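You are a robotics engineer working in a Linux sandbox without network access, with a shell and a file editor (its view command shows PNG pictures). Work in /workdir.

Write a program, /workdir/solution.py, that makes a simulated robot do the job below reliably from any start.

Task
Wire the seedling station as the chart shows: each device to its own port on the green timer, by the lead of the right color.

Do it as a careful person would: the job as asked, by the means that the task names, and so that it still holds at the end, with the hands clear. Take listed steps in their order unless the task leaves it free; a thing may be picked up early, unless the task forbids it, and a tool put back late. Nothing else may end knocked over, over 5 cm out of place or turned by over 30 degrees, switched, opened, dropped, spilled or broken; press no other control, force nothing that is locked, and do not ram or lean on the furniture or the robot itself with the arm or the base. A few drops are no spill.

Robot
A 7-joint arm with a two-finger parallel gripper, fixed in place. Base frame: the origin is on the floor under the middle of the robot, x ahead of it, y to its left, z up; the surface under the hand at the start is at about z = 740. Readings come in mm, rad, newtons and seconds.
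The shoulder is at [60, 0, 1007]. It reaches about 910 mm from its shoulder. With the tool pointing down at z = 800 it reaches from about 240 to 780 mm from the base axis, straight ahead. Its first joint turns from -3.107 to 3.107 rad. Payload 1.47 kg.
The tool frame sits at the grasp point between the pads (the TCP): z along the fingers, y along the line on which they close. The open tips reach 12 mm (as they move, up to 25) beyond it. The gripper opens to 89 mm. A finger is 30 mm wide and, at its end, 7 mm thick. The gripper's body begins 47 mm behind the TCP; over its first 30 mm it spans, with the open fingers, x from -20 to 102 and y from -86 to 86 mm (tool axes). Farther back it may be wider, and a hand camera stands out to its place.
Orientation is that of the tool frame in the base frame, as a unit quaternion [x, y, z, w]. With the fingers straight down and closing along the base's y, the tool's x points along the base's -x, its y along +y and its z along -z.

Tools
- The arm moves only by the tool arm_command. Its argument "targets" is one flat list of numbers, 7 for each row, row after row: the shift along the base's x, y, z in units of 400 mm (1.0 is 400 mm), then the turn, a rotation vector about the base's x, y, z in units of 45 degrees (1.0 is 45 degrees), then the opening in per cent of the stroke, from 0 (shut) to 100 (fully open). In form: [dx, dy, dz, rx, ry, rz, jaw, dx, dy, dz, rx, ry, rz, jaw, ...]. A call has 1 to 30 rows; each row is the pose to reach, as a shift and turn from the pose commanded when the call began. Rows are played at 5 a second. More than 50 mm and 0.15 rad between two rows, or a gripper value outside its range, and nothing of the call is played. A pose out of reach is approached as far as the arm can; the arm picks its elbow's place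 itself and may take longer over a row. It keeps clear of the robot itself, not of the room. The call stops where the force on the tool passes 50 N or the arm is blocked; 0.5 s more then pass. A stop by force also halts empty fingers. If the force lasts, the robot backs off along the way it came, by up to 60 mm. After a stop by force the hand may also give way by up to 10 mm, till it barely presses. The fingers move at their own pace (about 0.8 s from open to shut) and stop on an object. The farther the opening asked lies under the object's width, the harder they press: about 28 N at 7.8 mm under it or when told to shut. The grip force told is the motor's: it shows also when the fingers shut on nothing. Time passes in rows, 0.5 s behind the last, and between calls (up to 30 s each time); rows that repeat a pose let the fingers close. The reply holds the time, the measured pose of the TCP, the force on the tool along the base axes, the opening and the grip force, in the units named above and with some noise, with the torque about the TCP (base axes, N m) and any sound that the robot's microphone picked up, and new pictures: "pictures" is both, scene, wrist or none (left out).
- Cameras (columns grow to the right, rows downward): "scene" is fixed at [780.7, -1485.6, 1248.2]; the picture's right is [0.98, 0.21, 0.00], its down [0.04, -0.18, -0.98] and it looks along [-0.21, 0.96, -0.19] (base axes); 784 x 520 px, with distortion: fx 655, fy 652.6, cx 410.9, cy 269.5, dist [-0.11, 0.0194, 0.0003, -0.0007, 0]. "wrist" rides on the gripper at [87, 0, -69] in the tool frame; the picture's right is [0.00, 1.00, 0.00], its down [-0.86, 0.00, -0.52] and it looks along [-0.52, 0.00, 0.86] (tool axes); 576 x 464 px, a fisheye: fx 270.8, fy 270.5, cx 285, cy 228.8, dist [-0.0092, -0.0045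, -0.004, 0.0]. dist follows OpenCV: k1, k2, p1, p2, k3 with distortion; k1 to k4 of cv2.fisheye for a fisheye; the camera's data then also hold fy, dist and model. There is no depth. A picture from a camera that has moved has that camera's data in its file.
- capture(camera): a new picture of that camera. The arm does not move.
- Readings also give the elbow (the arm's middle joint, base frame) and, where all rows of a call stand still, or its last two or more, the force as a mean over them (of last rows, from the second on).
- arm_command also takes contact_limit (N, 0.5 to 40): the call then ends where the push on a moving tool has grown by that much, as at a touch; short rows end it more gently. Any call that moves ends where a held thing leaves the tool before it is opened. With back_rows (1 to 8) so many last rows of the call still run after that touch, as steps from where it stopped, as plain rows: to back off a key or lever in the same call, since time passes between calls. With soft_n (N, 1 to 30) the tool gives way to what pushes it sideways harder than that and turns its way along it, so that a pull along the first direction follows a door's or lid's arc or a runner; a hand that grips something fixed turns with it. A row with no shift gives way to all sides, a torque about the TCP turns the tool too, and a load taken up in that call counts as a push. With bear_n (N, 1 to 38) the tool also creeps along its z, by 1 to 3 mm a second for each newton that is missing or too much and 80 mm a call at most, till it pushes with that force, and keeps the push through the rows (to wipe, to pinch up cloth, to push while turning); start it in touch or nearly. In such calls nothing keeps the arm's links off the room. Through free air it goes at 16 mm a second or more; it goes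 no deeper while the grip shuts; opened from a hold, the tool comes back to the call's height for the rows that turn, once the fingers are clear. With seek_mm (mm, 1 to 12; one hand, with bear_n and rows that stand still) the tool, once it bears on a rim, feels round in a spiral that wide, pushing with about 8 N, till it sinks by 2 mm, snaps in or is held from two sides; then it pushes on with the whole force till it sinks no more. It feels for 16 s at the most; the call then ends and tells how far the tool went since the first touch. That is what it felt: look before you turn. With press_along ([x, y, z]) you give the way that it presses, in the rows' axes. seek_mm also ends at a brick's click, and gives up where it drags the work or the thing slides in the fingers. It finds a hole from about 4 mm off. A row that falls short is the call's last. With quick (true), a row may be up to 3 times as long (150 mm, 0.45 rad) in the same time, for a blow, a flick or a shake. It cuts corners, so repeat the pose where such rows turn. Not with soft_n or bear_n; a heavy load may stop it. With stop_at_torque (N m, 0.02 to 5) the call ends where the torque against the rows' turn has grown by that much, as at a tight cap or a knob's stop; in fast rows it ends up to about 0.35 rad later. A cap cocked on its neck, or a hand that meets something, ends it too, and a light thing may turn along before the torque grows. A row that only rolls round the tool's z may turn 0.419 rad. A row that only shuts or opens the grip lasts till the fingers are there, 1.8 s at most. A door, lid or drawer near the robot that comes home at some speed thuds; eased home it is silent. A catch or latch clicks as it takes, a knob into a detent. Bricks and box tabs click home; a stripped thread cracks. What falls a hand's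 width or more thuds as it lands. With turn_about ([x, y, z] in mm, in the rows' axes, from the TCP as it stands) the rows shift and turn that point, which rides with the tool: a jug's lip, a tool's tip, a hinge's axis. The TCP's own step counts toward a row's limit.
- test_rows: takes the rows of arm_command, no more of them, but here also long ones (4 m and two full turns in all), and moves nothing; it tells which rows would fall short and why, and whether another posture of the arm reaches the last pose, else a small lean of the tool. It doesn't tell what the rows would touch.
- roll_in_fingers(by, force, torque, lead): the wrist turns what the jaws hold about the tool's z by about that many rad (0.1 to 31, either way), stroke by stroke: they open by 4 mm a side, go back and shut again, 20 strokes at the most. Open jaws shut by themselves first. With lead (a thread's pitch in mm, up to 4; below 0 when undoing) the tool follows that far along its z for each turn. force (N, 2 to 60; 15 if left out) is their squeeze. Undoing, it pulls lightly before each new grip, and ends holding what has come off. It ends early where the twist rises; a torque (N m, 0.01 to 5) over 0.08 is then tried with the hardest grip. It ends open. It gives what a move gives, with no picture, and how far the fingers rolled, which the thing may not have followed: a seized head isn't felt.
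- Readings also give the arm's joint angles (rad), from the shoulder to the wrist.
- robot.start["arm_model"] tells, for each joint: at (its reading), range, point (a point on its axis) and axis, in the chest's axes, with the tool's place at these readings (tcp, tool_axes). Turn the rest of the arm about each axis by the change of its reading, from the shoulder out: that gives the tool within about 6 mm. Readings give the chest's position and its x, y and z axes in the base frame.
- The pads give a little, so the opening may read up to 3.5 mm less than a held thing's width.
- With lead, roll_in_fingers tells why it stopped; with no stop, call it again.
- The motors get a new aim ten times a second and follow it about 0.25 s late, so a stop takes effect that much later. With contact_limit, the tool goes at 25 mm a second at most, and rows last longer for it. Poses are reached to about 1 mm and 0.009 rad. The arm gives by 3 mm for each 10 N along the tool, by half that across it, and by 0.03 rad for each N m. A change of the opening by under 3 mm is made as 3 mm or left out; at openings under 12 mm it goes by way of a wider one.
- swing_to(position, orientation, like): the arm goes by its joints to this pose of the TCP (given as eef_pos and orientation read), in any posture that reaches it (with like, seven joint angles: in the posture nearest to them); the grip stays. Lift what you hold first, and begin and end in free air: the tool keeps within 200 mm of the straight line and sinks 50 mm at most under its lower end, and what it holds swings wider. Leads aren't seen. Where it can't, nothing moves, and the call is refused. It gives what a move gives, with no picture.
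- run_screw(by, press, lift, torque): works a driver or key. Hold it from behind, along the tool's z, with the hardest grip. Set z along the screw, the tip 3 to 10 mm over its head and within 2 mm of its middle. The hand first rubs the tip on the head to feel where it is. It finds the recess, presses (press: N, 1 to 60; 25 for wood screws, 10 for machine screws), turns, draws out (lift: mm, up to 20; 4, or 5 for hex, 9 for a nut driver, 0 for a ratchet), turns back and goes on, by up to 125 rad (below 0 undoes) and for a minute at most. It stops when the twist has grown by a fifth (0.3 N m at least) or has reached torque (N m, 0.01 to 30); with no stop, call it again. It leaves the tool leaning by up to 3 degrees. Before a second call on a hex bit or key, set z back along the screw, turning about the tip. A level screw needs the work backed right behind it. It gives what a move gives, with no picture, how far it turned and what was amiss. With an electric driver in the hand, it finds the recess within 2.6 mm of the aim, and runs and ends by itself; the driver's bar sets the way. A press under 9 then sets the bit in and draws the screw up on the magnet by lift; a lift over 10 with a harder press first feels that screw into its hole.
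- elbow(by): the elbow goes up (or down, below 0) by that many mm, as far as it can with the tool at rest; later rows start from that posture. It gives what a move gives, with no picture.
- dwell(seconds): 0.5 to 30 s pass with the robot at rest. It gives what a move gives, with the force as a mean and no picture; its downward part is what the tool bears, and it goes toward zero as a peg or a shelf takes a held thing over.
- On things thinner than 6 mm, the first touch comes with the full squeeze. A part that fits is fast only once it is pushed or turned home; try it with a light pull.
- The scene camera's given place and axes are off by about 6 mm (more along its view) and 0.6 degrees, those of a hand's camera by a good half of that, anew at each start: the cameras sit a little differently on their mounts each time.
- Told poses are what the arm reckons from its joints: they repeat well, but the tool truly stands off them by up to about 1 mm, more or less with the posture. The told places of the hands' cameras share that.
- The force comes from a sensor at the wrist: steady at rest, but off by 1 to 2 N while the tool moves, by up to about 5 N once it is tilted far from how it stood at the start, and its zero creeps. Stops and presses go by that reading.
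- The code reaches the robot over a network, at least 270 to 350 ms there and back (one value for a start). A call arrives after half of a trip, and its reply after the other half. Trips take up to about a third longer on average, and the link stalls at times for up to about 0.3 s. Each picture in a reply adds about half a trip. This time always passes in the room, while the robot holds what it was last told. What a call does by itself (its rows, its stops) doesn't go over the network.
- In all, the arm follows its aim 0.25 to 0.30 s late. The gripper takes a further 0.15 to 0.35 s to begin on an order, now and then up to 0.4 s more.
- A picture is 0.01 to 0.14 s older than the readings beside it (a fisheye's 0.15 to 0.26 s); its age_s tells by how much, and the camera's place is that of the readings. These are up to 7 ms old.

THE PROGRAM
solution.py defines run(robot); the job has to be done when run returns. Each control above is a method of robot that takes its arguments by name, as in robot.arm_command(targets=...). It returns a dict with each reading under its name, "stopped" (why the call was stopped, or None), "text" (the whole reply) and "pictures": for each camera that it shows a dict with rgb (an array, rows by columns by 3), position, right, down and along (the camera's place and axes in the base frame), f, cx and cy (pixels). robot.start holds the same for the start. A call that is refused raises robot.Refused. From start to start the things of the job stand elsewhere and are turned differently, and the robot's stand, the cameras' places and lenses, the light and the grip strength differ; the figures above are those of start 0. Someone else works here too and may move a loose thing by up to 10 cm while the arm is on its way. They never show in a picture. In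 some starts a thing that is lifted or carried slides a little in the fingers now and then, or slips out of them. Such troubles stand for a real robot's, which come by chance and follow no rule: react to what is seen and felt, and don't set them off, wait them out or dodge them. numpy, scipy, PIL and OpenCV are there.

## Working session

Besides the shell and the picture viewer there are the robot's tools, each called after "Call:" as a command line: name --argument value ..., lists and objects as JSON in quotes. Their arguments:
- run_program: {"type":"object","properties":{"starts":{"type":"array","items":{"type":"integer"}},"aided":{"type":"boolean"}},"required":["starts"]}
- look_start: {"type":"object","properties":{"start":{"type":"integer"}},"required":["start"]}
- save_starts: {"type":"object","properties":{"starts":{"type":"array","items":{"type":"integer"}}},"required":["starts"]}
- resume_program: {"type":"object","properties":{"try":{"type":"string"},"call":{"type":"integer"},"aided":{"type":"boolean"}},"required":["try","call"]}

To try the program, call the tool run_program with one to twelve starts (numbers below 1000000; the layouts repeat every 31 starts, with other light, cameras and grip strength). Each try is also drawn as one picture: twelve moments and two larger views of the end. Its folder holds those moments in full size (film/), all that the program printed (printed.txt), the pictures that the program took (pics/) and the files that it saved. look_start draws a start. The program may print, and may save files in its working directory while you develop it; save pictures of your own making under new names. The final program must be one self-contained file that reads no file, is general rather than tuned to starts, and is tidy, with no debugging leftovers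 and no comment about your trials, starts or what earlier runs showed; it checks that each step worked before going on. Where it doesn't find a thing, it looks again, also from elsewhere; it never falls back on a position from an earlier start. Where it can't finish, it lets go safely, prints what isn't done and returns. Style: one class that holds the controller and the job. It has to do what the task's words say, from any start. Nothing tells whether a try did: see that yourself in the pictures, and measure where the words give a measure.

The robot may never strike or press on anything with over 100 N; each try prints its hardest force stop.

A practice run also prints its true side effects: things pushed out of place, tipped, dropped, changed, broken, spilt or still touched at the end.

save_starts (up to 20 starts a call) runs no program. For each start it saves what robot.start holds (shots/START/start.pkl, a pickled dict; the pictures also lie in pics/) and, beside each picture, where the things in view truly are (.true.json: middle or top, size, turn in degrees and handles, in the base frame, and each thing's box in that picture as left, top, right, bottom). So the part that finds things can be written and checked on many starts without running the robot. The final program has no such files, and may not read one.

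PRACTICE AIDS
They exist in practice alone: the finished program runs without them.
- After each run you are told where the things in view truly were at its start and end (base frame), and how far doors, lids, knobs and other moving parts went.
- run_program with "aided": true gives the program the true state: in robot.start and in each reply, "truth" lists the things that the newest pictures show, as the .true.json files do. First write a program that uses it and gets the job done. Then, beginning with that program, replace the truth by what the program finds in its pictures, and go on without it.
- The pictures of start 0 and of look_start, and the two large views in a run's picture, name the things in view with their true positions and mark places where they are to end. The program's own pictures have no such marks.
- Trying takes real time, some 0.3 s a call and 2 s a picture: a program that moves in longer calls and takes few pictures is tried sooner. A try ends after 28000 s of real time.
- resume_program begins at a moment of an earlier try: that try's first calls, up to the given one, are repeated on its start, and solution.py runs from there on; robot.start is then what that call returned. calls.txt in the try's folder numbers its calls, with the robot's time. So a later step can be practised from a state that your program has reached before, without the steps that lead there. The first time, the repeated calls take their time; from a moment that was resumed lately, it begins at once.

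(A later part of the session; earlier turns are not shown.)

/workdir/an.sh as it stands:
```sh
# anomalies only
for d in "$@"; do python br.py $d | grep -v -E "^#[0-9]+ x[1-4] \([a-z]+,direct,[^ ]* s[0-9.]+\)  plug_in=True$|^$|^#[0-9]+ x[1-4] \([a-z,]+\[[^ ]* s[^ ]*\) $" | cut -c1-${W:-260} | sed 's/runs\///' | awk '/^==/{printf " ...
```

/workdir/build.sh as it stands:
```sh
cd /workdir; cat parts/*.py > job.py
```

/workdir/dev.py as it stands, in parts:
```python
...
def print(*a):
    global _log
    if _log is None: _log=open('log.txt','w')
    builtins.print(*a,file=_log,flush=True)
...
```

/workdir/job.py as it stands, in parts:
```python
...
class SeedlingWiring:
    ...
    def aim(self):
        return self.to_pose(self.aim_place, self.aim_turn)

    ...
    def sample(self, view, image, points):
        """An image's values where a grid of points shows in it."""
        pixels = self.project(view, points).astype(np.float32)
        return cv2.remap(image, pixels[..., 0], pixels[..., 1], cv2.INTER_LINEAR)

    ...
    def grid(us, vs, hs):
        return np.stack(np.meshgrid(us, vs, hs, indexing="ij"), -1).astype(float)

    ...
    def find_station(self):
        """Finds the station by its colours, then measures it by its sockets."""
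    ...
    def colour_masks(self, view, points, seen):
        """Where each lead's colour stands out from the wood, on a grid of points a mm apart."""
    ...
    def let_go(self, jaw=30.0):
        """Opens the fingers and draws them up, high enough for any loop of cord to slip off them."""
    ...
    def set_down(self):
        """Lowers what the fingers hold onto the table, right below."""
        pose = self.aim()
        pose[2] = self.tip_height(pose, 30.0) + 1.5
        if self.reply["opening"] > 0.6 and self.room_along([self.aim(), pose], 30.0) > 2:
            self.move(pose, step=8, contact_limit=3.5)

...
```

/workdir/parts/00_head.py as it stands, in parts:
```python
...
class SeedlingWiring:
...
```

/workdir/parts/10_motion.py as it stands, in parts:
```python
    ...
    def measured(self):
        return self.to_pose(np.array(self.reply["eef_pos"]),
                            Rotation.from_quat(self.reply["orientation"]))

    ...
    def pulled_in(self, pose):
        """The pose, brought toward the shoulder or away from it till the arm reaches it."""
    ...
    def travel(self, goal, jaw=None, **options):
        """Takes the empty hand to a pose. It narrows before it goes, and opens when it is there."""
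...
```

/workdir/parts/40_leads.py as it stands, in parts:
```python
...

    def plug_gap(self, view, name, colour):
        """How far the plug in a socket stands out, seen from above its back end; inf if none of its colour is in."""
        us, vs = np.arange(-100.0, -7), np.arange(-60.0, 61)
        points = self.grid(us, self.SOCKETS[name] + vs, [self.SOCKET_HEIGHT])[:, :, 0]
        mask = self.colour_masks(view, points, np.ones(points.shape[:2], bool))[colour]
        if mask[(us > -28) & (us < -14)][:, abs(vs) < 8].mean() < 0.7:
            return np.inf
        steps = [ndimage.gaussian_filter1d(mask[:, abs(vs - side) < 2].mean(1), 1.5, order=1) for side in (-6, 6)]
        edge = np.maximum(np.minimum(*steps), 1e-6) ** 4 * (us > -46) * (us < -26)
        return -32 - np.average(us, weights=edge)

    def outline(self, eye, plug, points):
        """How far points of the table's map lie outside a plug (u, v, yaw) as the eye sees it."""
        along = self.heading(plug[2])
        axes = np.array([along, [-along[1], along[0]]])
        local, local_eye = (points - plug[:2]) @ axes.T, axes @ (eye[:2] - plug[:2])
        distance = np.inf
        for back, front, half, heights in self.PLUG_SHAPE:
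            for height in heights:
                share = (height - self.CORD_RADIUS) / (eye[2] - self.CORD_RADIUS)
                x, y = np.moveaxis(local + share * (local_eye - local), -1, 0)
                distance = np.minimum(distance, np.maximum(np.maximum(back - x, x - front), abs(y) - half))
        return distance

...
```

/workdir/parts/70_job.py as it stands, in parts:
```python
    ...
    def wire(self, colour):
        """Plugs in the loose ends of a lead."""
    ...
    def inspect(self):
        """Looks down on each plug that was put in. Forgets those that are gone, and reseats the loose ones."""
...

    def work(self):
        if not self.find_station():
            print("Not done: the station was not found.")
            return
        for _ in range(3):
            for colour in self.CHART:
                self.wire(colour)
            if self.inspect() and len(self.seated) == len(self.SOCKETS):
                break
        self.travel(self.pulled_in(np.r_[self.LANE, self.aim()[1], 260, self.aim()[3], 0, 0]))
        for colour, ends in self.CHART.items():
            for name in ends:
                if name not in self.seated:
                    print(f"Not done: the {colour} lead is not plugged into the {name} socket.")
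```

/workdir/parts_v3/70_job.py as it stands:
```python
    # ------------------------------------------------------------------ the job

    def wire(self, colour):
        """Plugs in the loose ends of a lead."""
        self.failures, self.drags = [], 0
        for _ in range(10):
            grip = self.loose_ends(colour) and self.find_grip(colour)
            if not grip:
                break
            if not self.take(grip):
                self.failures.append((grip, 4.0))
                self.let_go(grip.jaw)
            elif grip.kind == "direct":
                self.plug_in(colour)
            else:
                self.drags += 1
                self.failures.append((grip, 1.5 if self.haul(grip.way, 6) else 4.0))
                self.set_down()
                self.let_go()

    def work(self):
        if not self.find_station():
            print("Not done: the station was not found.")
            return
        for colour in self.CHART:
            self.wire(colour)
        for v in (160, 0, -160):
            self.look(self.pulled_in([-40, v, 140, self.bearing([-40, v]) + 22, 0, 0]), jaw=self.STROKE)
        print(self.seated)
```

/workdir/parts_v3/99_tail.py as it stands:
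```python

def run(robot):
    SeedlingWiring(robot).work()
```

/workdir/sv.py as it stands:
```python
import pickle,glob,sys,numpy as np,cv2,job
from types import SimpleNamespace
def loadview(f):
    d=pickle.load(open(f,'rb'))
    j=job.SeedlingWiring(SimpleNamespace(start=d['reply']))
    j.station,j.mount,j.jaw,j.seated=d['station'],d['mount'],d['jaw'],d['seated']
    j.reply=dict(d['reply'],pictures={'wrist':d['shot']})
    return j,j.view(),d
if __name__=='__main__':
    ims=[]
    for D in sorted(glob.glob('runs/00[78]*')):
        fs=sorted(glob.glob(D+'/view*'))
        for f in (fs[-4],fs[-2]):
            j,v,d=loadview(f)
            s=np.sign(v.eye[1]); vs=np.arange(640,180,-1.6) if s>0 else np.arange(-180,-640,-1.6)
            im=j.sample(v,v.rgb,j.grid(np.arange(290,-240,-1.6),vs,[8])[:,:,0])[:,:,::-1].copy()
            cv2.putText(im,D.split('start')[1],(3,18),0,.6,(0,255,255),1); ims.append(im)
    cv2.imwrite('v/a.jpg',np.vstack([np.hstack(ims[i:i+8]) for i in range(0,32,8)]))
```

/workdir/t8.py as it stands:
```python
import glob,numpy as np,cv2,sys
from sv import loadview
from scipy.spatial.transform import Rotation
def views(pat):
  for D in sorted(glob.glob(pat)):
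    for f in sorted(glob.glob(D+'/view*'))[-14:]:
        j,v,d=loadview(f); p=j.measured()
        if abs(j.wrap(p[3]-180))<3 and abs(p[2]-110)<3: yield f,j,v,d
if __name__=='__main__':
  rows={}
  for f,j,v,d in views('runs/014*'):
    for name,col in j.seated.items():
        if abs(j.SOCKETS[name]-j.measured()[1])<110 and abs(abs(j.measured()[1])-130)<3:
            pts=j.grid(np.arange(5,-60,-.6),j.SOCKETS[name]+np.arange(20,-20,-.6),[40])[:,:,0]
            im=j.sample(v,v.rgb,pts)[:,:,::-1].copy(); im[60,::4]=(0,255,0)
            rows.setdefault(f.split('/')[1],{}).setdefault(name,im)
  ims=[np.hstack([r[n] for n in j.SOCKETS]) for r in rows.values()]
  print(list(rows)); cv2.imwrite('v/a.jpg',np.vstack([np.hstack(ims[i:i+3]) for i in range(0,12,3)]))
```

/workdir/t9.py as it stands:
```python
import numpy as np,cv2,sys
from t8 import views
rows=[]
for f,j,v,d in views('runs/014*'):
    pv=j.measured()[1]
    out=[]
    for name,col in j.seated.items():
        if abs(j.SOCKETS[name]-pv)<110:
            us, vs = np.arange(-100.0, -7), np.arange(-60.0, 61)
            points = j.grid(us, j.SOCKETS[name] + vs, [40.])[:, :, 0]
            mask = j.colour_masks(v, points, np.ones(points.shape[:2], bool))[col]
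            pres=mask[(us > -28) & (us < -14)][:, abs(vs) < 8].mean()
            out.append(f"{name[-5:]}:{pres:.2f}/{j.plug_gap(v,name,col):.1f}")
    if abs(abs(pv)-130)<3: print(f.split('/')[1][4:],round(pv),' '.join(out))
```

```bash
cd /workdir && cat > t10.py <<'EOF'
import numpy as np,cv2,sys
from t8 import views
ims=[]
for f,j,v,d in views('runs/014*'):
    pv=j.measured()[1]
    if abs(pv+131)<1.5 and len(ims)<6:
        us, vs = np.arange(20,-100.0, -1), np.arange(60.0, -61,-1)
        points = j.grid(us, j.SOCKETS['fan'] + vs, [40.])[:, :, 0]
        mask = j.colour_masks(v, points, np.ones(points.shape[:2], bool))['white']
        im=j.sample(v,v.rgb,points)[:,:,::-1]
        ims.append(cv2.resize(np.vstack([im,np.dstack([(mask*255).astype(np.uint8)]*3)]),None,fx=2,fy=2))
cv2.imwrite('v/a.jpg',np.hstack(ims))
EOF
python t10.py
```

```text
(no output)
```

View /workdir/v/a.jpg

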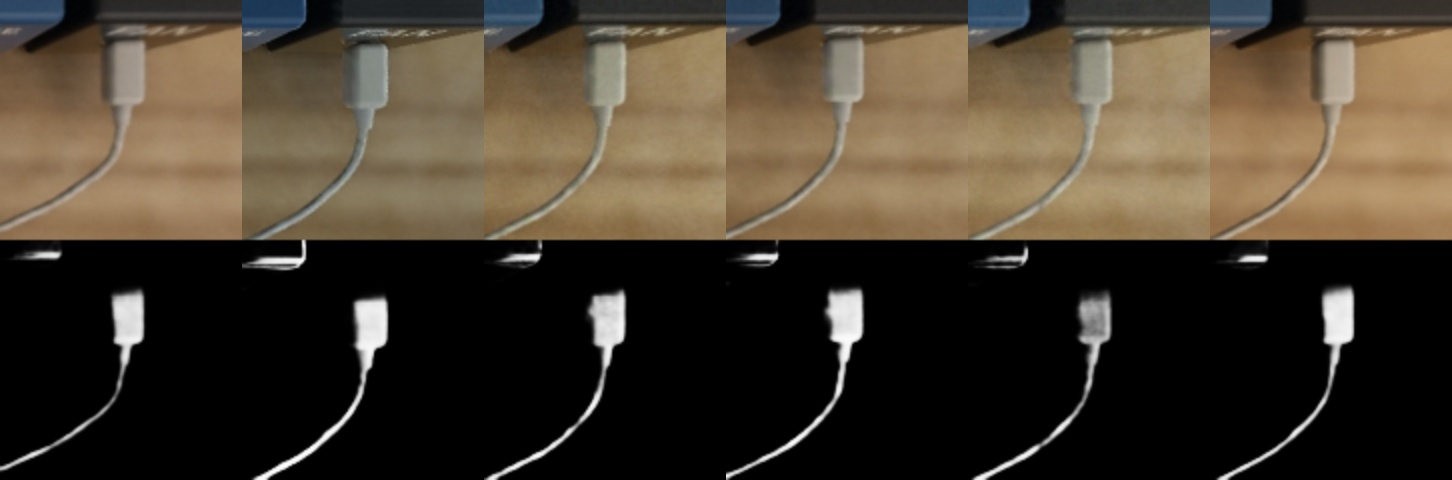

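```bash
cd /workdir && python - <<'EOF'
import re
p='parts/40_leads.py'; s=open(p).read()
a=s.index('    def plug_gap('); b=s.index('    def outline(')
s=s[:a]+'''    def plug_gap(self, view, name, colour):
        """How far the plug in a socket stands out, seen from above its back end; inf if none of its colour is in."""
        us, vs = np.arange(-7.0, -100, -1), np.arange(-60.0, 61)
        points = self.grid(us, self.SOCKETS[name] + vs, [self.SOCKET_HEIGHT])[:, :, 0]
        mask = self.colour_masks(view, points, np.ones(points.shape[:2], bool))[colour]
        gaps = [np.inf]
        for side in (-6, 6):
            line = mask[:, abs(vs - side) < 2].mean(1)
            body = line[(us < -18) & (us > -28)].mean()
            if body > 0.3:
                gaps.append(np.minimum.accumulate(np.minimum(line[us <= -28] / (0.8 * body), 1)).sum() - 5)
        return min(gaps)

'''+s[b:]
open(p,'w').write(s)
EOF
sh build.sh; python t9.py | sed -E 's/[0-9]\.[0-9][0-9]\///g'
```

```text
start1 130  lamp:-1.2  LAMP:1.7 t mat:0.6 r FAN:1.7
start1 -130  HEAT:-0.0 probe:-0.5 PROBE:0.7 fan:0.1
start1 -127  HEAT:0.6 probe:0.3 PROBE:1.2 fan:2.1
start10 131  lamp:-1.2  LAMP:0.4 t mat:0.1 r FAN:-0.6
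start10 -131  HEAT:-0.1 probe:-1.0 PROBE:-0.0 fan:3.9
start10 -127  HEAT:0.1 probe:-0.4 PROBE:-0.9 fan:5.8
start14 131  lamp:-0.1  LAMP:-0.1 t mat:1.4 r FAN:0.0
start14 -131  HEAT:-1.4 probe:-2.1 PROBE:-0.8 fan:-0.7
start14 -128  HEAT:-0.5 probe:-0.6 PROBE:0.1 fan:-0.2
start17 -128  HEAT:-3.7 probe:23.3 PROBE:-2.9 fan:-2.5
start17 130  LAMP:-0.9 t mat:-1.1 r FAN:-0.1  lamp:9.5
start17 -131  HEAT:-3.3 probe:23.8 PROBE:-3.0 fan:-2.9
start19 129  lamp:-1.1  LAMP:0.4 t mat:1.0 r FAN:-0.5
start19 -130  HEAT:-1.4 probe:-1.3 PROBE:-1.6 fan:1.7
start19 -128  HEAT:-1.7 probe:-0.3 PROBE:-0.2 fan:4.3
start25 130  lamp:-0.6  LAMP:0.7 t mat:1.0 r FAN:-1.4
start25 -131  HEAT:-0.9 probe:-1.7 PROBE:-0.4 fan:-0.5
start26 130  lamp:1.2  LAMP:0.7 t mat:0.4 r FAN:0.3
start26 -131  HEAT:-0.3 probe:-1.0 PROBE:-0.7 fan:0.0
start29 130  lamp:-1.5  LAMP:0.3 t mat:0.1 r FAN:-0.4
start29 -130  HEAT:-0.4 probe:-0.8 PROBE:0.3 fan:3.6
start29 -127  HEAT:-0.6 probe:-1.0 PROBE:0.1 fan:1.4
start3 131  lamp:-2.0  LAMP:-1.0 t mat:-0.6 r FAN:-0.0
start3 -131  HEAT:-0.7 probe:-2.1 PROBE:-0.7 fan:-0.5
start3 -127  HEAT:-1.4 probe:-1.2 PROBE:-0.7 fan:0.1
start4 130  lamp:-0.4  LAMP:-0.2 t mat:-0.5 r FAN:-0.8
start4 -130  HEAT:-1.6 probe:17.8 PROBE:-0.5 fan:-0.9
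start4 -128  HEAT:-1.3 probe:17.8 PROBE:-0.2 fan:-0.7
start5 130  lamp:-2.0  LAMP:0.1 t mat:-2.0 r FAN:-0.7
start5 -130  HEAT:-2.3 probe:-2.6 PROBE:-1.9 fan:-1.1
start6 130  lamp:-1.2  LAMP:-1.1 t mat:-1.7 r FAN:-1.4
start6 -130  HEAT:-2.4 probe:-2.5 PROBE:-2.3 fan:1.0
```

```bash
cd /workdir && cat > t10.py <<'EOF'
import numpy as np,cv2,sys
from t8 import views
ims=[]
want={('start17','soil probe'),('start17','grow lamp'),('start4','soil probe'),('start10','fan'),('start19','fan'),('start29','fan')}
for f,j,v,d in views('runs/014*'):
    pv=j.measured()[1]
    for st,name in list(want):
      if f.split('/')[1][4:]==st and abs(abs(pv)-130)<4 and abs(pv-j.SOCKETS[name])<110:
        want.discard((st,name))
        us, vs = np.arange(-7,-100.0, -1), np.arange(60.0, -61,-1)
        points = j.grid(us, j.SOCKETS[name] + vs, [40.])[:, :, 0]
        mask = j.colour_masks(v, points, np.ones(points.shape[:2], bool))[j.seated[name]]
        im=j.sample(v,v.rgb,points)[:,:,::-1]
        ims.append(cv2.resize(np.vstack([im,np.dstack([(mask*255).astype(np.uint8)]*3)])[:,30:-30],None,fx=4,fy=4)); print(st,name)
cv2.imwrite('v/a.jpg',np.hstack(ims))
EOF
python t10.py
```

```text
start10 fan
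start17 soil probe
start17 grow lamp
start19 fan
start29 fan
start4 soil probe
```

View /workdir/v/a.jpg

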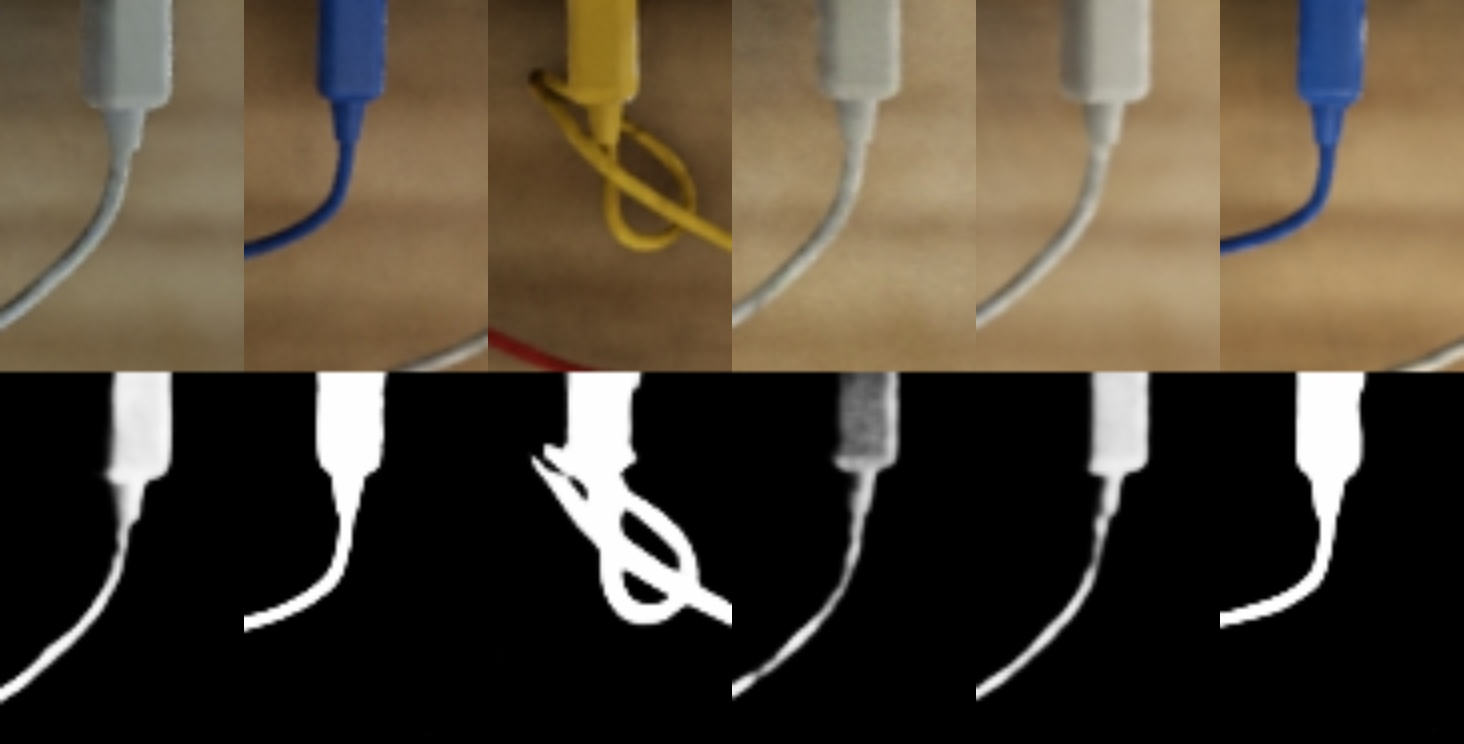

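```bash
cd /workdir && python - <<'EOF'
import re
p='parts/40_leads.py'; s=open(p).read()
a=s.index('    def plug_gap('); b=s.index('    def outline(')
s=s[:a]+'''    def plug_gap(self, view, name, colour):
        """How far the plug in a socket stands out, seen from above its back end; inf if none of its colour is in."""
        us, vs = np.arange(-7.0, -100, -1), np.arange(-60.0, 61)
        points = self.grid(us, self.SOCKETS[name] + vs, [self.SOCKET_HEIGHT])[:, :, 0]
        mask = self.colour_masks(view, points, np.ones(points.shape[:2], bool))[colour][:, abs(vs) < 15]
        body = np.median(mask[(us < -16) & (us > -28)], axis=0)
        columns = np.flatnonzero(body > max(0.2, body.max() / 2))
        if len(columns) < 10:
            return np.inf
        sides = [mask[us <= -28][:, side].mean(1) / body[side].mean() for side in (columns[1:3], columns[-3:-1])]
        return np.minimum.accumulate(np.minimum(np.min(sides, axis=0) / 0.8, 1)).sum() - 4

'''+s[b:]
open(p,'w').write(s)
EOF
sh build.sh; python t9.py | sed -E 's/[0-9]\.[0-9][0-9]\///g' | awk '{printf "%s | ", $0} NR%2==0{print ""}'
```

```text
start1 130  lamp:0.3  LAMP:1.2 t mat:0.3 r FAN:0.4 | start1 -130  HEAT:0.0 probe:0.7 PROBE:0.2 fan:-0.7 | 
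start1 -127  HEAT:0.7 probe:1.6 PROBE:0.6 fan:-0.4 | start10 131  lamp:0.8  LAMP:0.3 t mat:-0.1 r FAN:-0.0 | 
start10 -131  HEAT:0.5 probe:0.4 PROBE:0.1 fan:0.7 | start10 -127  HEAT:0.5 probe:0.8 PROBE:-0.2 fan:1.2 | 
start14 131  lamp:0.4  LAMP:-0.1 t mat:0.4 r FAN:0.4 | start14 -131  HEAT:-0.2 probe:0.7 PROBE:-0.5 fan:-0.9 | 
start14 -128  HEAT:0.0 probe:-0.2 PROBE:-1.3 fan:-0.2 | start17 -128  HEAT:-1.5 probe:-0.5 PROBE:-2.1 fan:-1.8 | 
start17 130  LAMP:-0.6 t mat:-0.6 r FAN:1.2  lamp:1.4 | start17 -131  HEAT:-1.6 probe:-0.5 PROBE:-2.2 fan:-1.6 | 
start19 129  lamp:-0.4  LAMP:-0.5 t mat:0.6 r FAN:0.1 | start19 -130  HEAT:-0.6 probe:0.4 PROBE:-1.0 fan:-1.1 | 
start19 -128  HEAT:-1.5 probe:0.3 PROBE:-0.9 fan:inf | start25 130  lamp:-0.1  LAMP:-1.0 t mat:-0.3 r FAN:-0.1 | 
start25 -131  HEAT:-0.2 probe:-0.5 PROBE:-0.4 fan:-1.2 | start26 130  lamp:1.8  LAMP:0.9 t mat:0.7 r FAN:0.6 | 
start26 -131  HEAT:0.1 probe:0.5 PROBE:-0.6 fan:-0.1 | start29 130  lamp:-1.7  LAMP:0.2 t mat:0.3 r FAN:0.3 | 
start29 -130  HEAT:-0.7 probe:-0.3 PROBE:0.8 fan:-0.6 | start29 -127  HEAT:-0.7 probe:-0.3 PROBE:0.0 fan:-1.2 | 
start3 131  lamp:-2.3  LAMP:-1.1 t mat:-1.0 r FAN:0.7 | start3 -131  HEAT:0.0 probe:-0.8 PROBE:-0.9 fan:-1.8 | 
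start3 -127  HEAT:-1.2 probe:-0.5 PROBE:-0.4 fan:-1.2 | start4 130  lamp:-0.1  LAMP:-0.1 t mat:-0.3 r FAN:-0.2 | 
start4 -130  HEAT:0.3 probe:0.4 PROBE:-0.2 fan:-1.0 | start4 -128  HEAT:0.7 probe:0.4 PROBE:0.2 fan:-1.3 | 
start5 130  lamp:-1.3  LAMP:0.1 t mat:-1.8 r FAN:-0.5 | start5 -130  HEAT:-1.3 probe:-0.1 PROBE:-2.0 fan:-1.3 | 
start6 130  lamp:-0.5  LAMP:-2.0 t mat:-1.7 r FAN:-1.0 | start6 -130  HEAT:-1.8 probe:-1.0 PROBE:-2.6 fan:-1.4 | 
```

```bash
cd /workdir && python - <<'EOF'
p='parts/40_leads.py'; s=open(p).read()
s=s.replace("body > max(0.2, body.max() / 2))","body > max(0.1, np.sort(body)[-9] / 2))")
open(p,'w').write(s)
p='parts/70_job.py'; s=open(p).read()
a=s.index('    def work(')
s=s[:a]+'''    def wire_all(self):
        """Goes over the leads till each plug is seen to be in, three times at the most, and takes the hand away."""
        for _ in range(3):
            for colour in self.CHART:
                self.wire(colour)
            if self.inspect() and len(self.seated) == len(self.SOCKETS):
                break
        self.travel(self.pulled_in(np.r_[self.LANE, self.aim()[1], 260, self.aim()[3], 0, 0]))

    def work(self):
        try:
            if self.find_station():
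                self.wire_all()
            else:
                print("The station was not found.")
        except self.robot.Refused as refusal:
            print(f"The robot refused a call: {refusal}")
            with suppress(self.robot.Refused):
                if self.jaw == 0:
                    self.set_down()
                self.let_go()
        for colour, ends in self.CHART.items():
            for name in ends:
                if name not in self.seated:
                    print(f"Not done: the {colour} lead is not plugged into the {name} socket.")
'''
open(p,'w').write(s)
open('parts/99_tail.py','w').write('''

def run(robot):
    SeedlingWiring(robot).work()
''')
EOF
sh build.sh; python t9.py | grep -E "inf|/[2-9]\."; cp devsol.py solution.py; cp -r parts parts_v5; echo ok
```

```text
ok
```

Call:
run_program --starts '[7,8,9,11,12,13,15,18,23,24,27,28]' --aided true

```text
start 7: the program ran to its end; ended at 1660 s after 579 calls; force stops 0; side effects: none; picture: runs/015_start7/film.png
truly, at the start (base frame, mm): red lead middle [688.0, 21.0, 743.0]; red plug middle [702.0, 177.0, 748.0], turned -18.0 degrees; red plug middle [754.0, 159.0, 749.0], turned -16.0 degrees; yellow lead middle [222.0, 574.0, 743.0]; yellow plug middle [291.0, 658.0, 748.0], turned -41.0 degrees; yellow plug middle [327.0, 627.0, 748.0], turned -41.0 degrees; blue lead middle [700.0, 78.0, 744.0]; blue plug middle [802.0, 133.0, 748.0], turned -73.0 degrees; blue plug middle [813.0, 84.0, 748.0], turned -73.0 degrees; white lead middle [77.0, 647.0, 742.0]; white plug middle [169.0, 770.0, 748.0], turned -46.0 degrees; white plug middle [202.0, 735.0, 748.0], turned -46.0 degrees
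truly, at the end (base frame, mm): red lead middle [305.0, 307.0, 761.0]; red plug middle [473.0, 265.0, 779.0], turned -47.0 degrees; red plug middle [252.0, 488.0, 781.0], turned -44.0 degrees; yellow lead middle [352.0, 345.0, 757.0]; yellow plug middle [309.0, 431.0, 780.0], turned -44.0 degrees; yellow plug middle [401.0, 339.0, 780.0], turned -45.0 degrees; blue lead middle [425.0, 197.0, 756.0]; blue plug middle [530.0, 208.0, 779.0], turned -44.0 degrees; blue plug middle [438.0, 303.0, 780.0], turned -45.0 degrees; white lead middle [382.0, 192.0, 763.0]; white plug middle [586.0, 153.0, 779.0], turned -48.0 degrees; white plug middle [364.0, 376.0, 780.0], turned -44.0 degrees

start 8: the program ran to its end; ended at 777 s after 312 calls; force stops 0; side effects: none; picture: runs/015_start8/film.png
truly, at the start (base frame, mm): red lead middle [655.0, 152.0, 742.0]; red plug middle [747.0, 276.0, 748.0], turned -46.0 degrees; red plug middle [780.0, 242.0, 748.0], turned -46.0 degrees; yellow lead middle [188.0, 645.0, 745.0]; yellow plug middle [280.0, 710.0, 749.0], turned -69.0 degrees; yellow plug middle [298.0, 674.0, 748.0], turned -64.0 degrees; blue lead middle [688.0, 21.0, 743.0]; blue plug middle [719.0, 131.0, 748.0], turned -28.0 degrees; blue plug middle [762.0, 109.0, 748.0], turned -28.0 degrees; white lead middle [180.0, 639.0, 743.0]; white plug middle [210.0, 790.0, 748.0], turned -22.0 degrees; white plug middle [255.0, 774.0, 748.0], turned -21.0 degrees
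truly, at the end (base frame, mm): red lead middle [345.0, 360.0, 767.0]; red plug middle [474.0, 336.0, 779.0], turned -46.0 degrees; red plug middle [252.0, 559.0, 780.0], turned -44.0 degrees; yellow lead middle [354.0, 371.0, 768.0]; yellow plug middle [308.0, 501.0, 780.0], turned -42.0 degrees; yellow plug middle [401.0, 410.0, 780.0], turned -44.0 degrees; blue lead middle [444.0, 284.0, 764.0]; blue plug middle [531.0, 281.0, 780.0], turned -45.0 degrees; blue plug middle [438.0, 373.0, 780.0], turned -44.0 degrees; white lead middle [423.0, 291.0, 764.0]; white plug middle [365.0, 447.0, 780.0], turned -45.0 degrees; white plug middle [587.0, 224.0, 780.0], turned -45.0 degrees

start 9: the program ran to its end; ended at 1211 s after 431 calls; force stops 0; side effects: none; picture: runs/015_start9/film.png
truly, at the start (base frame, mm): red lead middle [603.0, 78.0, 799.0]; red plug middle [680.0, 169.0, 750.0], turned -51.0 degrees; red plug middle [712.0, 133.0, 748.0], turned -51.0 degrees; yellow lead middle [174.0, 598.0, 743.0]; yellow plug middle [270.0, 661.0, 748.0], turned -69.0 degrees; yellow plug middle [287.0, 617.0, 748.0], turned -69.0 degrees; blue lead middle [640.0, 42.0, 743.0]; blue plug middle [741.0, 96.0, 748.0], turned -74.0 degrees; blue plug middle [754.0, 50.0, 748.0], turned -74.0 degrees; white lead middle [45.0, 586.0, 742.0]; white plug middle [126.0, 717.0, 748.0], turned -41.0 degrees; white plug middle [162.0, 686.0, 748.0], turned -41.0 degrees
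truly, at the end (base frame, mm): red lead middle [252.0, 332.0, 773.0]; red plug middle [438.0, 231.0, 780.0], turned 132.0 degrees; red plug middle [217.0, 453.0, 780.0], turned 135.0 degrees; yellow lead middle [259.0, 282.0, 758.0]; yellow plug middle [366.0, 304.0, 780.0], turned -45.0 degrees; yellow plug middle [273.0, 396.0, 779.0], turned -44.0 degrees; blue lead middle [379.0, 167.0, 760.0]; blue plug middle [494.0, 175.0, 779.0], turned -47.0 degrees; blue plug middle [403.0, 267.0, 780.0], turned -44.0 degrees; white lead middle [366.0, 156.0, 759.0]; white plug middle [552.0, 117.0, 779.0], turned -45.0 degrees; white plug middle [328.0, 340.0, 780.0], turned -45.0 degrees

start 11: the program ran to its end; ended at 823 s after 311 calls; force stops 0; side effects: none; picture: runs/015_start11/film.png
truly, at the start (base frame, mm): red lead middle [663.0, 36.0, 742.0]; red plug middle [768.0, 154.0, 748.0], turned -64.0 degrees; red plug middle [789.0, 111.0, 748.0], turned -64.0 degrees; yellow lead middle [192.0, 477.0, 743.0]; blue lead middle [772.0, 0.0, 743.0]; blue plug middle [839.0, 93.0, 748.0], turned -48.0 degrees; blue plug middle [871.0, 57.0, 748.0], turned -48.0 degrees; white lead middle [134.0, 687.0, 742.0]
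truly, at the end (base frame, mm): red lead middle [328.0, 265.0, 755.0]; red plug middle [510.0, 231.0, 780.0], turned -45.0 degrees; red plug middle [287.0, 453.0, 780.0], turned -45.0 degrees; yellow lead middle [388.0, 313.0, 759.0]; yellow plug middle [344.0, 396.0, 780.0], turned -45.0 degrees; yellow plug middle [437.0, 304.0, 780.0], turned -45.0 degrees; blue lead middle [445.0, 189.0, 763.0]; blue plug middle [566.0, 175.0, 780.0], turned -46.0 degrees; blue plug middle [473.0, 267.0, 780.0], turned -44.0 degrees; white lead middle [436.0, 157.0, 756.0]; white plug middle [623.0, 118.0, 780.0], turned -45.0 degrees; white plug middle [399.0, 340.0, 780.0], turned -44.0 degrees

start 12: the program ran to its end; ended at 2498 s after 763 calls; force stops 0; side effects: none; picture: runs/015_start12/film.png
truly, at the start (base frame, mm): red lead middle [650.0, 46.0, 742.0]; red plug middle [711.0, 174.0, 748.0], turned -16.0 degrees; red plug middle [757.0, 161.0, 748.0], turned -16.0 degrees; yellow lead middle [205.0, 558.0, 742.0]; yellow plug middle [264.0, 651.0, 748.0], turned -37.0 degrees; yellow plug middle [302.0, 623.0, 748.0], turned -37.0 degrees; blue lead middle [670.0, -22.0, 743.0]; blue plug middle [735.0, 71.0, 748.0], turned -47.0 degrees; blue plug middle [768.0, 36.0, 748.0], turned -47.0 degrees; white lead middle [110.0, 573.0, 742.0]; white plug middle [146.0, 722.0, 748.0], turned -23.0 degrees; white plug middle [190.0, 703.0, 748.0], turned -23.0 degrees
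truly, at the end (base frame, mm): red lead middle [492.0, 215.0, 748.0]; red plug middle [696.0, 164.0, 748.0], turned -58.0 degrees; red plug middle [475.0, 265.0, 779.0], turned -44.0 degrees; yellow lead middle [352.0, 347.0, 758.0]; yellow plug middle [309.0, 432.0, 780.0], turned -45.0 degrees; yellow plug middle [401.0, 339.0, 780.0], turned -45.0 degrees; blue lead middle [414.0, 239.0, 758.0]; blue plug middle [530.0, 210.0, 779.0], turned -48.0 degrees; blue plug middle [438.0, 301.0, 779.0], turned -44.0 degrees; white lead middle [402.0, 194.0, 755.0]; white plug middle [587.0, 154.0, 780.0], turned -45.0 degrees; white plug middle [365.0, 376.0, 780.0], turned -44.0 degrees

start 13: the program ran to its end; ended at 824 s after 315 calls; force stops 0; side effects: none; picture: runs/015_start13/film.png
truly, at the start (base frame, mm): red lead middle [556.0, 61.0, 743.0]; red plug middle [629.0, 197.0, 748.0], turned -38.0 degrees; red plug middle [667.0, 167.0, 748.0], turned -38.0 degrees; yellow lead middle [58.0, 542.0, 743.0]; yellow plug middle [128.0, 632.0, 748.0], turned -50.0 degrees; yellow plug middle [159.0, 595.0, 748.0], turned -50.0 degrees; blue lead middle [657.0, -16.0, 743.0]; blue plug middle [704.0, 88.0, 748.0], turned -36.0 degrees; blue plug middle [743.0, 60.0, 748.0], turned -36.0 degrees; white lead middle [-62.0, 669.0, 742.0]; white plug middle [67.0, 751.0, 748.0], turned -67.0 degrees; white plug middle [86.0, 707.0, 748.0], turned -67.0 degrees
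truly, at the end (base frame, mm): red lead middle [222.0, 305.0, 756.0]; red plug middle [404.0, 266.0, 779.0], turned -46.0 degrees; red plug middle [181.0, 488.0, 780.0], turned -44.0 degrees; yellow lead middle [281.0, 349.0, 759.0]; yellow plug middle [238.0, 432.0, 780.0], turned -45.0 degrees; yellow plug middle [331.0, 339.0, 780.0], turned -45.0 degrees; blue lead middle [345.0, 196.0, 758.0]; blue plug middle [459.0, 209.0, 780.0], turned -46.0 degrees; blue plug middle [367.0, 303.0, 780.0], turned -45.0 degrees; white lead middle [332.0, 192.0, 758.0]; white plug middle [516.0, 153.0, 779.0], turned -45.0 degrees; white plug middle [294.0, 376.0, 780.0], turned -44.0 degrees

start 15: the program ran to its end; ended at 851 s after 334 calls; force stops 0; side effects: none; picture: runs/015_start15/film.png
truly, at the start (base frame, mm): red lead middle [621.0, -63.0, 742.0]; red plug middle [700.0, 69.0, 748.0], turned -40.0 degrees; red plug middle [737.0, 39.0, 748.0], turned -40.0 degrees; yellow lead middle [247.0, 575.0, 743.0]; yellow plug middle [330.0, 654.0, 748.0], turned -59.0 degrees; yellow plug middle [355.0, 613.0, 748.0], turned -59.0 degrees; blue lead middle [803.0, -60.0, 743.0]; blue plug middle [846.0, 46.0, 748.0], turned -34.0 degrees; blue plug middle [886.0, 19.0, 748.0], turned -34.0 degrees; white lead middle [59.0, 558.0, 742.0]; white plug middle [179.0, 654.0, 748.0], turned -60.0 degrees; white plug middle [203.0, 613.0, 748.0], turned -60.0 degrees
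truly, at the end (base frame, mm): red lead middle [326.0, 268.0, 759.0]; red plug middle [510.0, 231.0, 780.0], turned -45.0 degrees; red plug middle [287.0, 453.0, 780.0], turned -44.0 degrees; yellow lead middle [327.0, 283.0, 759.0]; yellow plug middle [437.0, 304.0, 780.0], turned -45.0 degrees; yellow plug middle [344.0, 397.0, 780.0], turned -45.0 degrees; blue lead middle [450.0, 165.0, 759.0]; blue plug middle [566.0, 175.0, 780.0], turned -46.0 degrees; blue plug middle [473.0, 266.0, 780.0], turned -45.0 degrees; white lead middle [438.0, 157.0, 760.0]; white plug middle [623.0, 118.0, 780.0], turned -45.0 degrees; white plug middle [400.0, 341.0, 780.0], turned -45.0 degrees

start 18: the program ran to its end; ended at 832 s after 322 calls; force stops 0; side effects: none; picture: runs/015_start18/film.png
truly, at the start (base frame, mm): red lead middle [592.0, 102.0, 743.0]; red plug middle [670.0, 238.0, 748.0], turned -49.0 degrees; red plug middle [702.0, 202.0, 748.0], turned -49.0 degrees; yellow lead middle [50.0, 565.0, 743.0]; yellow plug middle [150.0, 621.0, 748.0], turned -73.0 degrees; yellow plug middle [164.0, 575.0, 748.0], turned -73.0 degrees; blue lead middle [637.0, 41.0, 743.0]; blue plug middle [716.0, 125.0, 748.0], turned -56.0 degrees; blue plug middle [743.0, 85.0, 748.0], turned -56.0 degrees; white lead middle [-2.0, 739.0, 742.0]; white plug middle [142.0, 793.0, 748.0], turned -78.0 degrees; white plug middle [151.0, 746.0, 748.0], turned -78.0 degrees
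truly, at the end (base frame, mm): red lead middle [255.0, 338.0, 759.0]; red plug middle [438.0, 301.0, 780.0], turned -46.0 degrees; red plug middle [217.0, 524.0, 779.0], turned -44.0 degrees; yellow lead middle [262.0, 353.0, 760.0]; yellow plug middle [366.0, 375.0, 779.0], turned -46.0 degrees; yellow plug middle [273.0, 467.0, 780.0], turned -45.0 degrees; blue lead middle [380.0, 231.0, 760.0]; blue plug middle [495.0, 245.0, 780.0], turned -46.0 degrees; blue plug middle [402.0, 337.0, 780.0], turned -44.0 degrees; white lead middle [366.0, 228.0, 759.0]; white plug middle [552.0, 189.0, 779.0], turned -45.0 degrees; white plug middle [329.0, 411.0, 780.0], turned -44.0 degrees

start 23: the program ran to its end; ended at 819 s after 316 calls; force stops 0; side effects: none; picture: runs/015_start23/film.png
truly, at the start (base frame, mm): red lead middle [550.0, 162.0, 743.0]; red plug middle [580.0, 309.0, 748.0], turned -44.0 degrees; red plug middle [615.0, 276.0, 748.0], turned -44.0 degrees; yellow lead middle [85.0, 623.0, 743.0]; yellow plug middle [169.0, 701.0, 748.0], turned -59.0 degrees; yellow plug middle [193.0, 660.0, 748.0], turned -59.0 degrees; blue lead middle [630.0, 92.0, 743.0]; blue plug middle [734.0, 139.0, 748.0], turned -78.0 degrees; blue plug middle [744.0, 92.0, 748.0], turned -78.0 degrees; white lead middle [15.0, 670.0, 742.0]; white plug middle [119.0, 784.0, 748.0], turned -51.0 degrees; white plug middle [149.0, 746.0, 748.0], turned -51.0 degrees
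truly, at the end (base frame, mm): red lead middle [209.0, 339.0, 764.0]; red plug middle [146.0, 524.0, 780.0], turned -45.0 degrees; red plug middle [369.0, 301.0, 780.0], turned -45.0 degrees; yellow lead middle [190.0, 353.0, 760.0]; yellow plug middle [295.0, 375.0, 780.0], turned -45.0 degrees; yellow plug middle [203.0, 467.0, 780.0], turned -44.0 degrees; blue lead middle [305.0, 252.0, 767.0]; blue plug middle [424.0, 246.0, 780.0], turned -47.0 degrees; blue plug middle [332.0, 338.0, 780.0], turned -44.0 degrees; white lead middle [282.0, 242.0, 756.0]; white plug middle [481.0, 188.0, 779.0], turned -45.0 degrees; white plug middle [258.0, 411.0, 780.0], turned -45.0 degrees

start 24: the program ran to its end; ended at 837 s after 321 calls; force stops 0; side effects: none; picture: runs/015_start24/film.png
truly, at the start (base frame, mm): red lead middle [457.0, -238.0, 742.0]; red plug middle [611.0, -241.0, 748.0], turned -100.0 degrees; red plug middle [603.0, -288.0, 748.0], turned -100.0 degrees; yellow lead middle [496.0, 395.0, 742.0]; yellow plug middle [600.0, 420.0, 748.0], turned -75.0 degrees; yellow plug middle [612.0, 374.0, 748.0], turned -75.0 degrees; blue lead middle [563.0, -357.0, 743.0]; blue plug middle [678.0, -351.0, 748.0], turned -100.0 degrees; blue plug middle [670.0, -399.0, 748.0], turned -100.0 degrees; white lead middle [470.0, 586.0, 742.0]; white plug middle [611.0, 525.0, 748.0], turned -122.0 degrees; white plug middle [586.0, 485.0, 748.0], turned -122.0 degrees
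truly, at the end (base frame, mm): red lead middle [411.0, 137.0, 763.0]; red plug middle [474.0, 317.0, 780.0], turned -90.0 degrees; red plug middle [473.0, 2.0, 780.0], turned -90.0 degrees; yellow lead middle [442.0, 147.0, 758.0]; yellow plug middle [474.0, 237.0, 780.0], turned -90.0 degrees; yellow plug middle [474.0, 106.0, 780.0], turned -90.0 degrees; blue lead middle [392.0, 10.0, 775.0]; blue plug middle [474.0, -77.0, 780.0], turned -90.0 degrees; blue plug middle [474.0, 54.0, 780.0], turned -89.0 degrees; white lead middle [373.0, 1.0, 755.0]; white plug middle [474.0, -157.0, 780.0], turned -90.0 degrees; white plug middle [473.0, 158.0, 780.0], turned -89.0 degrees

start 27: the program ran to its end; ended at 905 s after 346 calls; force stops 0; side effects: none; picture: runs/015_start27/film.png
truly, at the start (base frame, mm): red lead middle [639.0, 78.0, 742.0]; red plug middle [728.0, 207.0, 748.0], turned -52.0 degrees; red plug middle [758.0, 169.0, 748.0], turned -52.0 degrees; yellow lead middle [222.0, 607.0, 743.0]; yellow plug middle [313.0, 677.0, 748.0], turned -64.0 degrees; yellow plug middle [333.0, 634.0, 748.0], turned -64.0 degrees; blue lead middle [793.0, -42.0, 743.0]; blue plug middle [790.0, 72.0, 748.0], turned -11.0 degrees; blue plug middle [838.0, 63.0, 748.0], turned -11.0 degrees; white lead middle [86.0, 597.0, 742.0]; white plug middle [151.0, 736.0, 748.0], turned -34.0 degrees; white plug middle [191.0, 709.0, 748.0], turned -34.0 degrees
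truly, at the end (base frame, mm): red lead middle [298.0, 300.0, 757.0]; red plug middle [252.0, 488.0, 780.0], turned -44.0 degrees; red plug middle [474.0, 266.0, 779.0], turned -46.0 degrees; yellow lead middle [293.0, 319.0, 758.0]; yellow plug middle [401.0, 339.0, 779.0], turned -45.0 degrees; yellow plug middle [309.0, 431.0, 779.0], turned -44.0 degrees; blue lead middle [411.0, 212.0, 764.0]; blue plug middle [530.0, 210.0, 780.0], turned -47.0 degrees; blue plug middle [438.0, 302.0, 780.0], turned -44.0 degrees; white lead middle [399.0, 194.0, 756.0]; white plug middle [587.0, 153.0, 779.0], turned -44.0 degrees; white plug middle [365.0, 376.0, 780.0], turned -45.0 degrees

start 28: the program ran to its end; ended at 1126 s after 407 calls; force stops 0; side effects: none; picture: runs/015_start28/film.png
truly, at the start (base frame, mm): red lead middle [491.0, -243.0, 742.0]; red plug middle [644.0, -209.0, 748.0], turned -96.0 degrees; red plug middle [640.0, -256.0, 748.0], turned -96.0 degrees; yellow lead middle [415.0, 475.0, 743.0]; yellow plug middle [527.0, 453.0, 748.0], turned -113.0 degrees; yellow plug middle [508.0, 409.0, 748.0], turned -113.0 degrees; blue lead middle [564.0, -389.0, 743.0]; blue plug middle [651.0, -315.0, 748.0], turned -62.0 degrees; blue plug middle [674.0, -357.0, 748.0], turned -62.0 degrees; white lead middle [523.0, 472.0, 747.0]; white plug middle [664.0, 536.0, 748.0], turned -78.0 degrees; white plug middle [674.0, 489.0, 748.0], turned -78.0 degrees
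truly, at the end (base frame, mm): red lead middle [372.0, 156.0, 761.0]; red plug middle [474.0, 317.0, 780.0], turned -90.0 degrees; red plug middle [474.0, 2.0, 780.0], turned -91.0 degrees; yellow lead middle [385.0, 162.0, 760.0]; yellow plug middle [473.0, 106.0, 780.0], turned -91.0 degrees; yellow plug middle [474.0, 237.0, 780.0], turned -89.0 degrees; blue lead middle [380.0, -7.0, 759.0]; blue plug middle [473.0, -77.0, 780.0], turned -91.0 degrees; blue plug middle [474.0, 54.0, 780.0], turned -90.0 degrees; white lead middle [369.0, 2.0, 759.0]; white plug middle [473.0, -157.0, 780.0], turned -90.0 degrees; white plug middle [472.0, 157.0, 779.0], turned -88.0 degrees
```

```bash
cd /workdir; W=330 sh an.sh runs/015_start{7,9,12,28,27,15} 2>&1 | head -120
```

```text
015_start7 
  #166 x13 (redp[-99,-196,9,340,0,0],26,c12.1p[-82,-201,160],m0.71 s0.04,0,to,[-100,-325,-19])  take=False
  #240 x38 (red,cord,[-125,-170,4,334,0,0],22,c9.0p[-70,-202,342],m0.76 s0.04,64,to,[-100,-75,-14]) 
  #290 x3 (red,direct,[-77,-125,9,282,15,0],21,c3.3p[-76,-130,282],m0.68 s0.18)  take=False
  #299 x3 (red,direct,[-74,-125,13,280,15,0],32,c7.3p[-73,-131,280],m0.69 s0.17)  [#303 plug_in [-77,-112,64,-79,15,0]F[1,-2,-3] w16.9 stopped in row 3: touch] [#305 plug_in [-75,-111,70,-79,15,0]F[0,-1,-3] w16.9 stopped in row 3: touch] [#307 plug_in [-76,-109,69,-78,15,0]F[0,-2,-3] w16.9 stopped in row 3: touch] [#312 lay_aside 
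  #318 x2 (red,direct,[-68,-128,8,289,10,0],32,c6.3p[-66,-134,289],m0.83 s0.24)  [#322 plug_in [-70,-120,51,-70,9,0]F[-0,-0,-0] w17.3 stopped in row 3: touch] [#324 plug_in [-72,-119,63,-70,10,0]F[0,0,-1] w17.3 stopped in row 3: touch] [#326 plug_in [-70,-115,70,-70,10,-0]F[-0,-0,-1] w16.6 stopped in row 3: touch] [#331 lay_aside 
  #338 x2 (red,direct,[-62,-129,8,293,10,0],26,c2.7p[-59,-135,293],m0.82 s0.25)  take=False
  #345 x2 (red,direct,[-61,-130,11,294,10,0],26,c7.4p[-59,-135,294],m0.82 s0.23)  take=False
  #352 x2 (redp[-56,-133,14,292,12,6],26,c9.7p[-56,-133,292],m0.83 s0.28,0,to,[-125,-25,293])  take=False
  #360 x3 (red,cord,[-166,-50,4,329,0,0],22,c8.2p[-54,-133,295],m0.83 s0.32,148,to,[-175,100,299])  [#366  [-163,-22,31,-36,0,0]F[2,-0,-0] w2.9 stopped in row 2: touch] inspect=True
  #477 x10 (redp[-60,-100,18,302,-24,24],26,c14.0p[-50,-115,302],m0.83 s0.38,0,to,[-125,-250,-45])  [#485  [-80,-151,28,-53,-23,24]F[1,0,-0] w16.9 stopped in row 4: touch]
  #494 x2 (red,cord,[-155,-55,4,330,0,0],22,c8.8p[-48,-120,302],m0.81 s0.33,133,to,[-175,100,296])  take=False
  #515 x2 (red,direct,[-103,-121,13,303,15,0],32,c1.6p[-100,-126,303],m0.79 s0.20)  [#551 push_home [-25,237,48,0,14,-0]F[-39,0,4] w15.8 stops so far: 1 | stopped in row 3: the arm was blocked] push_home=False plug_in=True inspect=True (+0 looks, #579) moves=8
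015_start9 
  #168 x6 (red,cord,[-28,-344,4,5,0,0],22,c9.5p[28,-345,166],m0.70 s0.04,57,to,[-75,-350,10]) 
  #212 x14 (redp[-6,-364,9,324,0,0],26,c7.8p[7,-375,144],m0.80 s0.18,0,to,[-25,-425,-36])  take=False
  #249 x21 (red,cord,[-152,-484,4,155,0,0],22,c8.4p[10,-370,-7],m0.70 s0.08,246,to,[-200,-550,161]) 
  #277 x2 (red,direct,[-113,-431,13,348,15,0],32,c1.5p[-107,-432,348],m0.77 s0.09)  [#290 plug_in [-118,-78,70,-0,15,0]F[0,0,0] w0.0 stopped in row 1: the held thing left the tool] plug_in=False inspect=True (+0 looks, #431) moves=7
015_start12 
  #210 x12 (red,cord,[-98,-19,4,8,0,0],22,c23.3p[68,-306,348],m0.84 s0.38,406,to,[-100,-125,21])  take=False
  #229 x9 (red,cord,[-122,-51,4,123,0,0],22,c23.9p[69,-306,347],m0.84 s0.37,425,to,[-100,-75,123])  take=False
  #245 x9 (red,cord,[-123,-41,4,102,0,0],22,c23.7p[69,-306,347],m0.84 s0.38,424,to,[-150,-75,110])  take=False
  #263 x10 (red,cord,[-118,-32,4,245,0,0],22,c26.4p[69,-305,347],m0.84 s0.36,430,to,[-100,-150,259])  take=False
  #273 x5 (red,cord,[-83,-20,4,351,0,0],22,c25.8p[68,-305,348],m0.83 s0.37,425,to,[-75,-50,350])  take=False
  #294 x11 (red,cord,[-120,-45,4,260,0,0],22,c27.8p[68,-305,348],m0.84 s0.36,436,to,[-125,-100,268])  take=False
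  #316 x13 (red,cord,[-111,-70,4,303,0,0],22,c28.4p[68,-305,347],m0.84 s0.38,352,to,[-125,-25,300])  take=False
  #325 x4 (red,cord,[-84,-18,4,352,0,0],22,c29.6p[68,-306,348],m0.83 s0.36,400,to,[-100,-125,339])  take=False
  #347 x10 (red,cord,[-118,-57,4,282,0,0],22,c28.5p[69,-306,347],m0.84 s0.37,443,to,[-100,-100,285])  take=False inspect=True
  #438 x11 (red,cord,[-84,-20,4,350,0,0],22,c23.4p[69,-306,348],m0.84 s0.39,386,to,[-100,-125,339])  take=False
  #459 x10 (red,cord,[-115,-56,4,287,0,0],22,c25.4p[69,-305,347],m0.84 s0.38,425,to,[-100,-100,290])  take=False
  #478 x10 (red,cord,[-114,-56,4,288,0,0],22,c28.9p[69,-306,348],m0.84 s0.38,411,to,[-100,-100,292])  take=False
  #499 x11 (red,cord,[-84,-19,4,350,0,0],22,c33.5p[68,-305,348],m0.83 s0.39,384,to,[-100,-125,5])  take=False
  #534 x20 (red,cord,[-84,-20,4,351,0,0],22,c37.0p[69,-306,347],m0.84 s0.37,386,to,[-100,-125,339])  take=False
  #556 x10 (red,cord,[-114,-57,4,288,0,0],22,c34.4p[68,-305,346],m0.84 s0.36,432,to,[-100,-100,292])  take=False
  #584 x17 (red,cord,[-83,-20,4,349,0,0],22,c46.4p[69,-305,347],m0.84 s0.39,383,to,[-100,-125,4])  take=False inspect=True
  #641 x34 (red,cord,[-84,-20,4,351,0,0],22,c22.2p[69,-305,347],m0.83 s0.39,408,to,[-100,-125,339])  take=False
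  #664 x11 (red,cord,[-83,-19,4,350,0,0],22,c27.7p[69,-305,348],m0.83 s0.38,385,to,[-100,-125,5])  take=False
  #695 x17 (red,cord,[-84,-19,4,349,0,0],22,c33.6p[68,-305,348],m0.83 s0.38,384,to,[-100,-125,4])  take=False
  #723 x16 (red,cord,[-84,-20,4,349,0,0],22,c37.4p[67,-306,347],m0.84 s0.38,391,to,[-100,-125,4])  take=False inspect=True
  Not done: the red lead is not plugged into the heat mat socket. (+23 looks, #763) moves=20
015_start28 
  #39 x2 (yellow,direct,[18,363,13,22,15,0],32,c1.3p[23,365,22],m0.84 s0.22)  take=False
  #47 x2 (yellow,direct,[18,364,13,26,15,0],32,c5.4p[23,366,26],m0.83 s0.22)  take=False
  #266 x2 (whitep[-40,275,16,60,-12,-12],26,c13.9p[-49,260,60],m0.80 s0.34,0,to,[-100,275,411])  [#270 take [-40,278,20,60,-12,-12]F[-0,0,2] w0.0 stopped in row 3: the held thing left the tool] take=False
  #285 x8 (white,cord,[-160,42,4,263,0,0],22,c13.0p[-50,260,57],m0.81 s0.26,277,to,[-200,-100,268]) 
  #299 x2 (white,direct,[-127,128,13,67,15,0],32,c3.6p[-124,134,67],m0.83 s0.22)  take=False
  #306 x2 (whitep[-124,133,9,67,0,0],26,c6.2p[-124,133,67],m0.83 s0.29,0,to,[-100,225,68])  take=False
  #316 x3 (white,direct,[-126,128,13,67,15,0],26,c8.1p[-124,134,67],m0.83 s0.21)  take=False inspect=True (+0 looks, #407) moves=7
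015_start27  inspect=True (+0 looks, #346) moves=4
015_start15 
  #56 x2 (yellow,direct,[-0,332,9,18,15,0],21,c2.6p[4,334,18],m0.85 s0.24)  take=False
  #63 x2 (yellow,direct,[0,332,9,19,15,0],21,c6.6p[5,334,19],m0.85 s0.24)  take=False inspect=True (+0 looks, #334) moves=2
```

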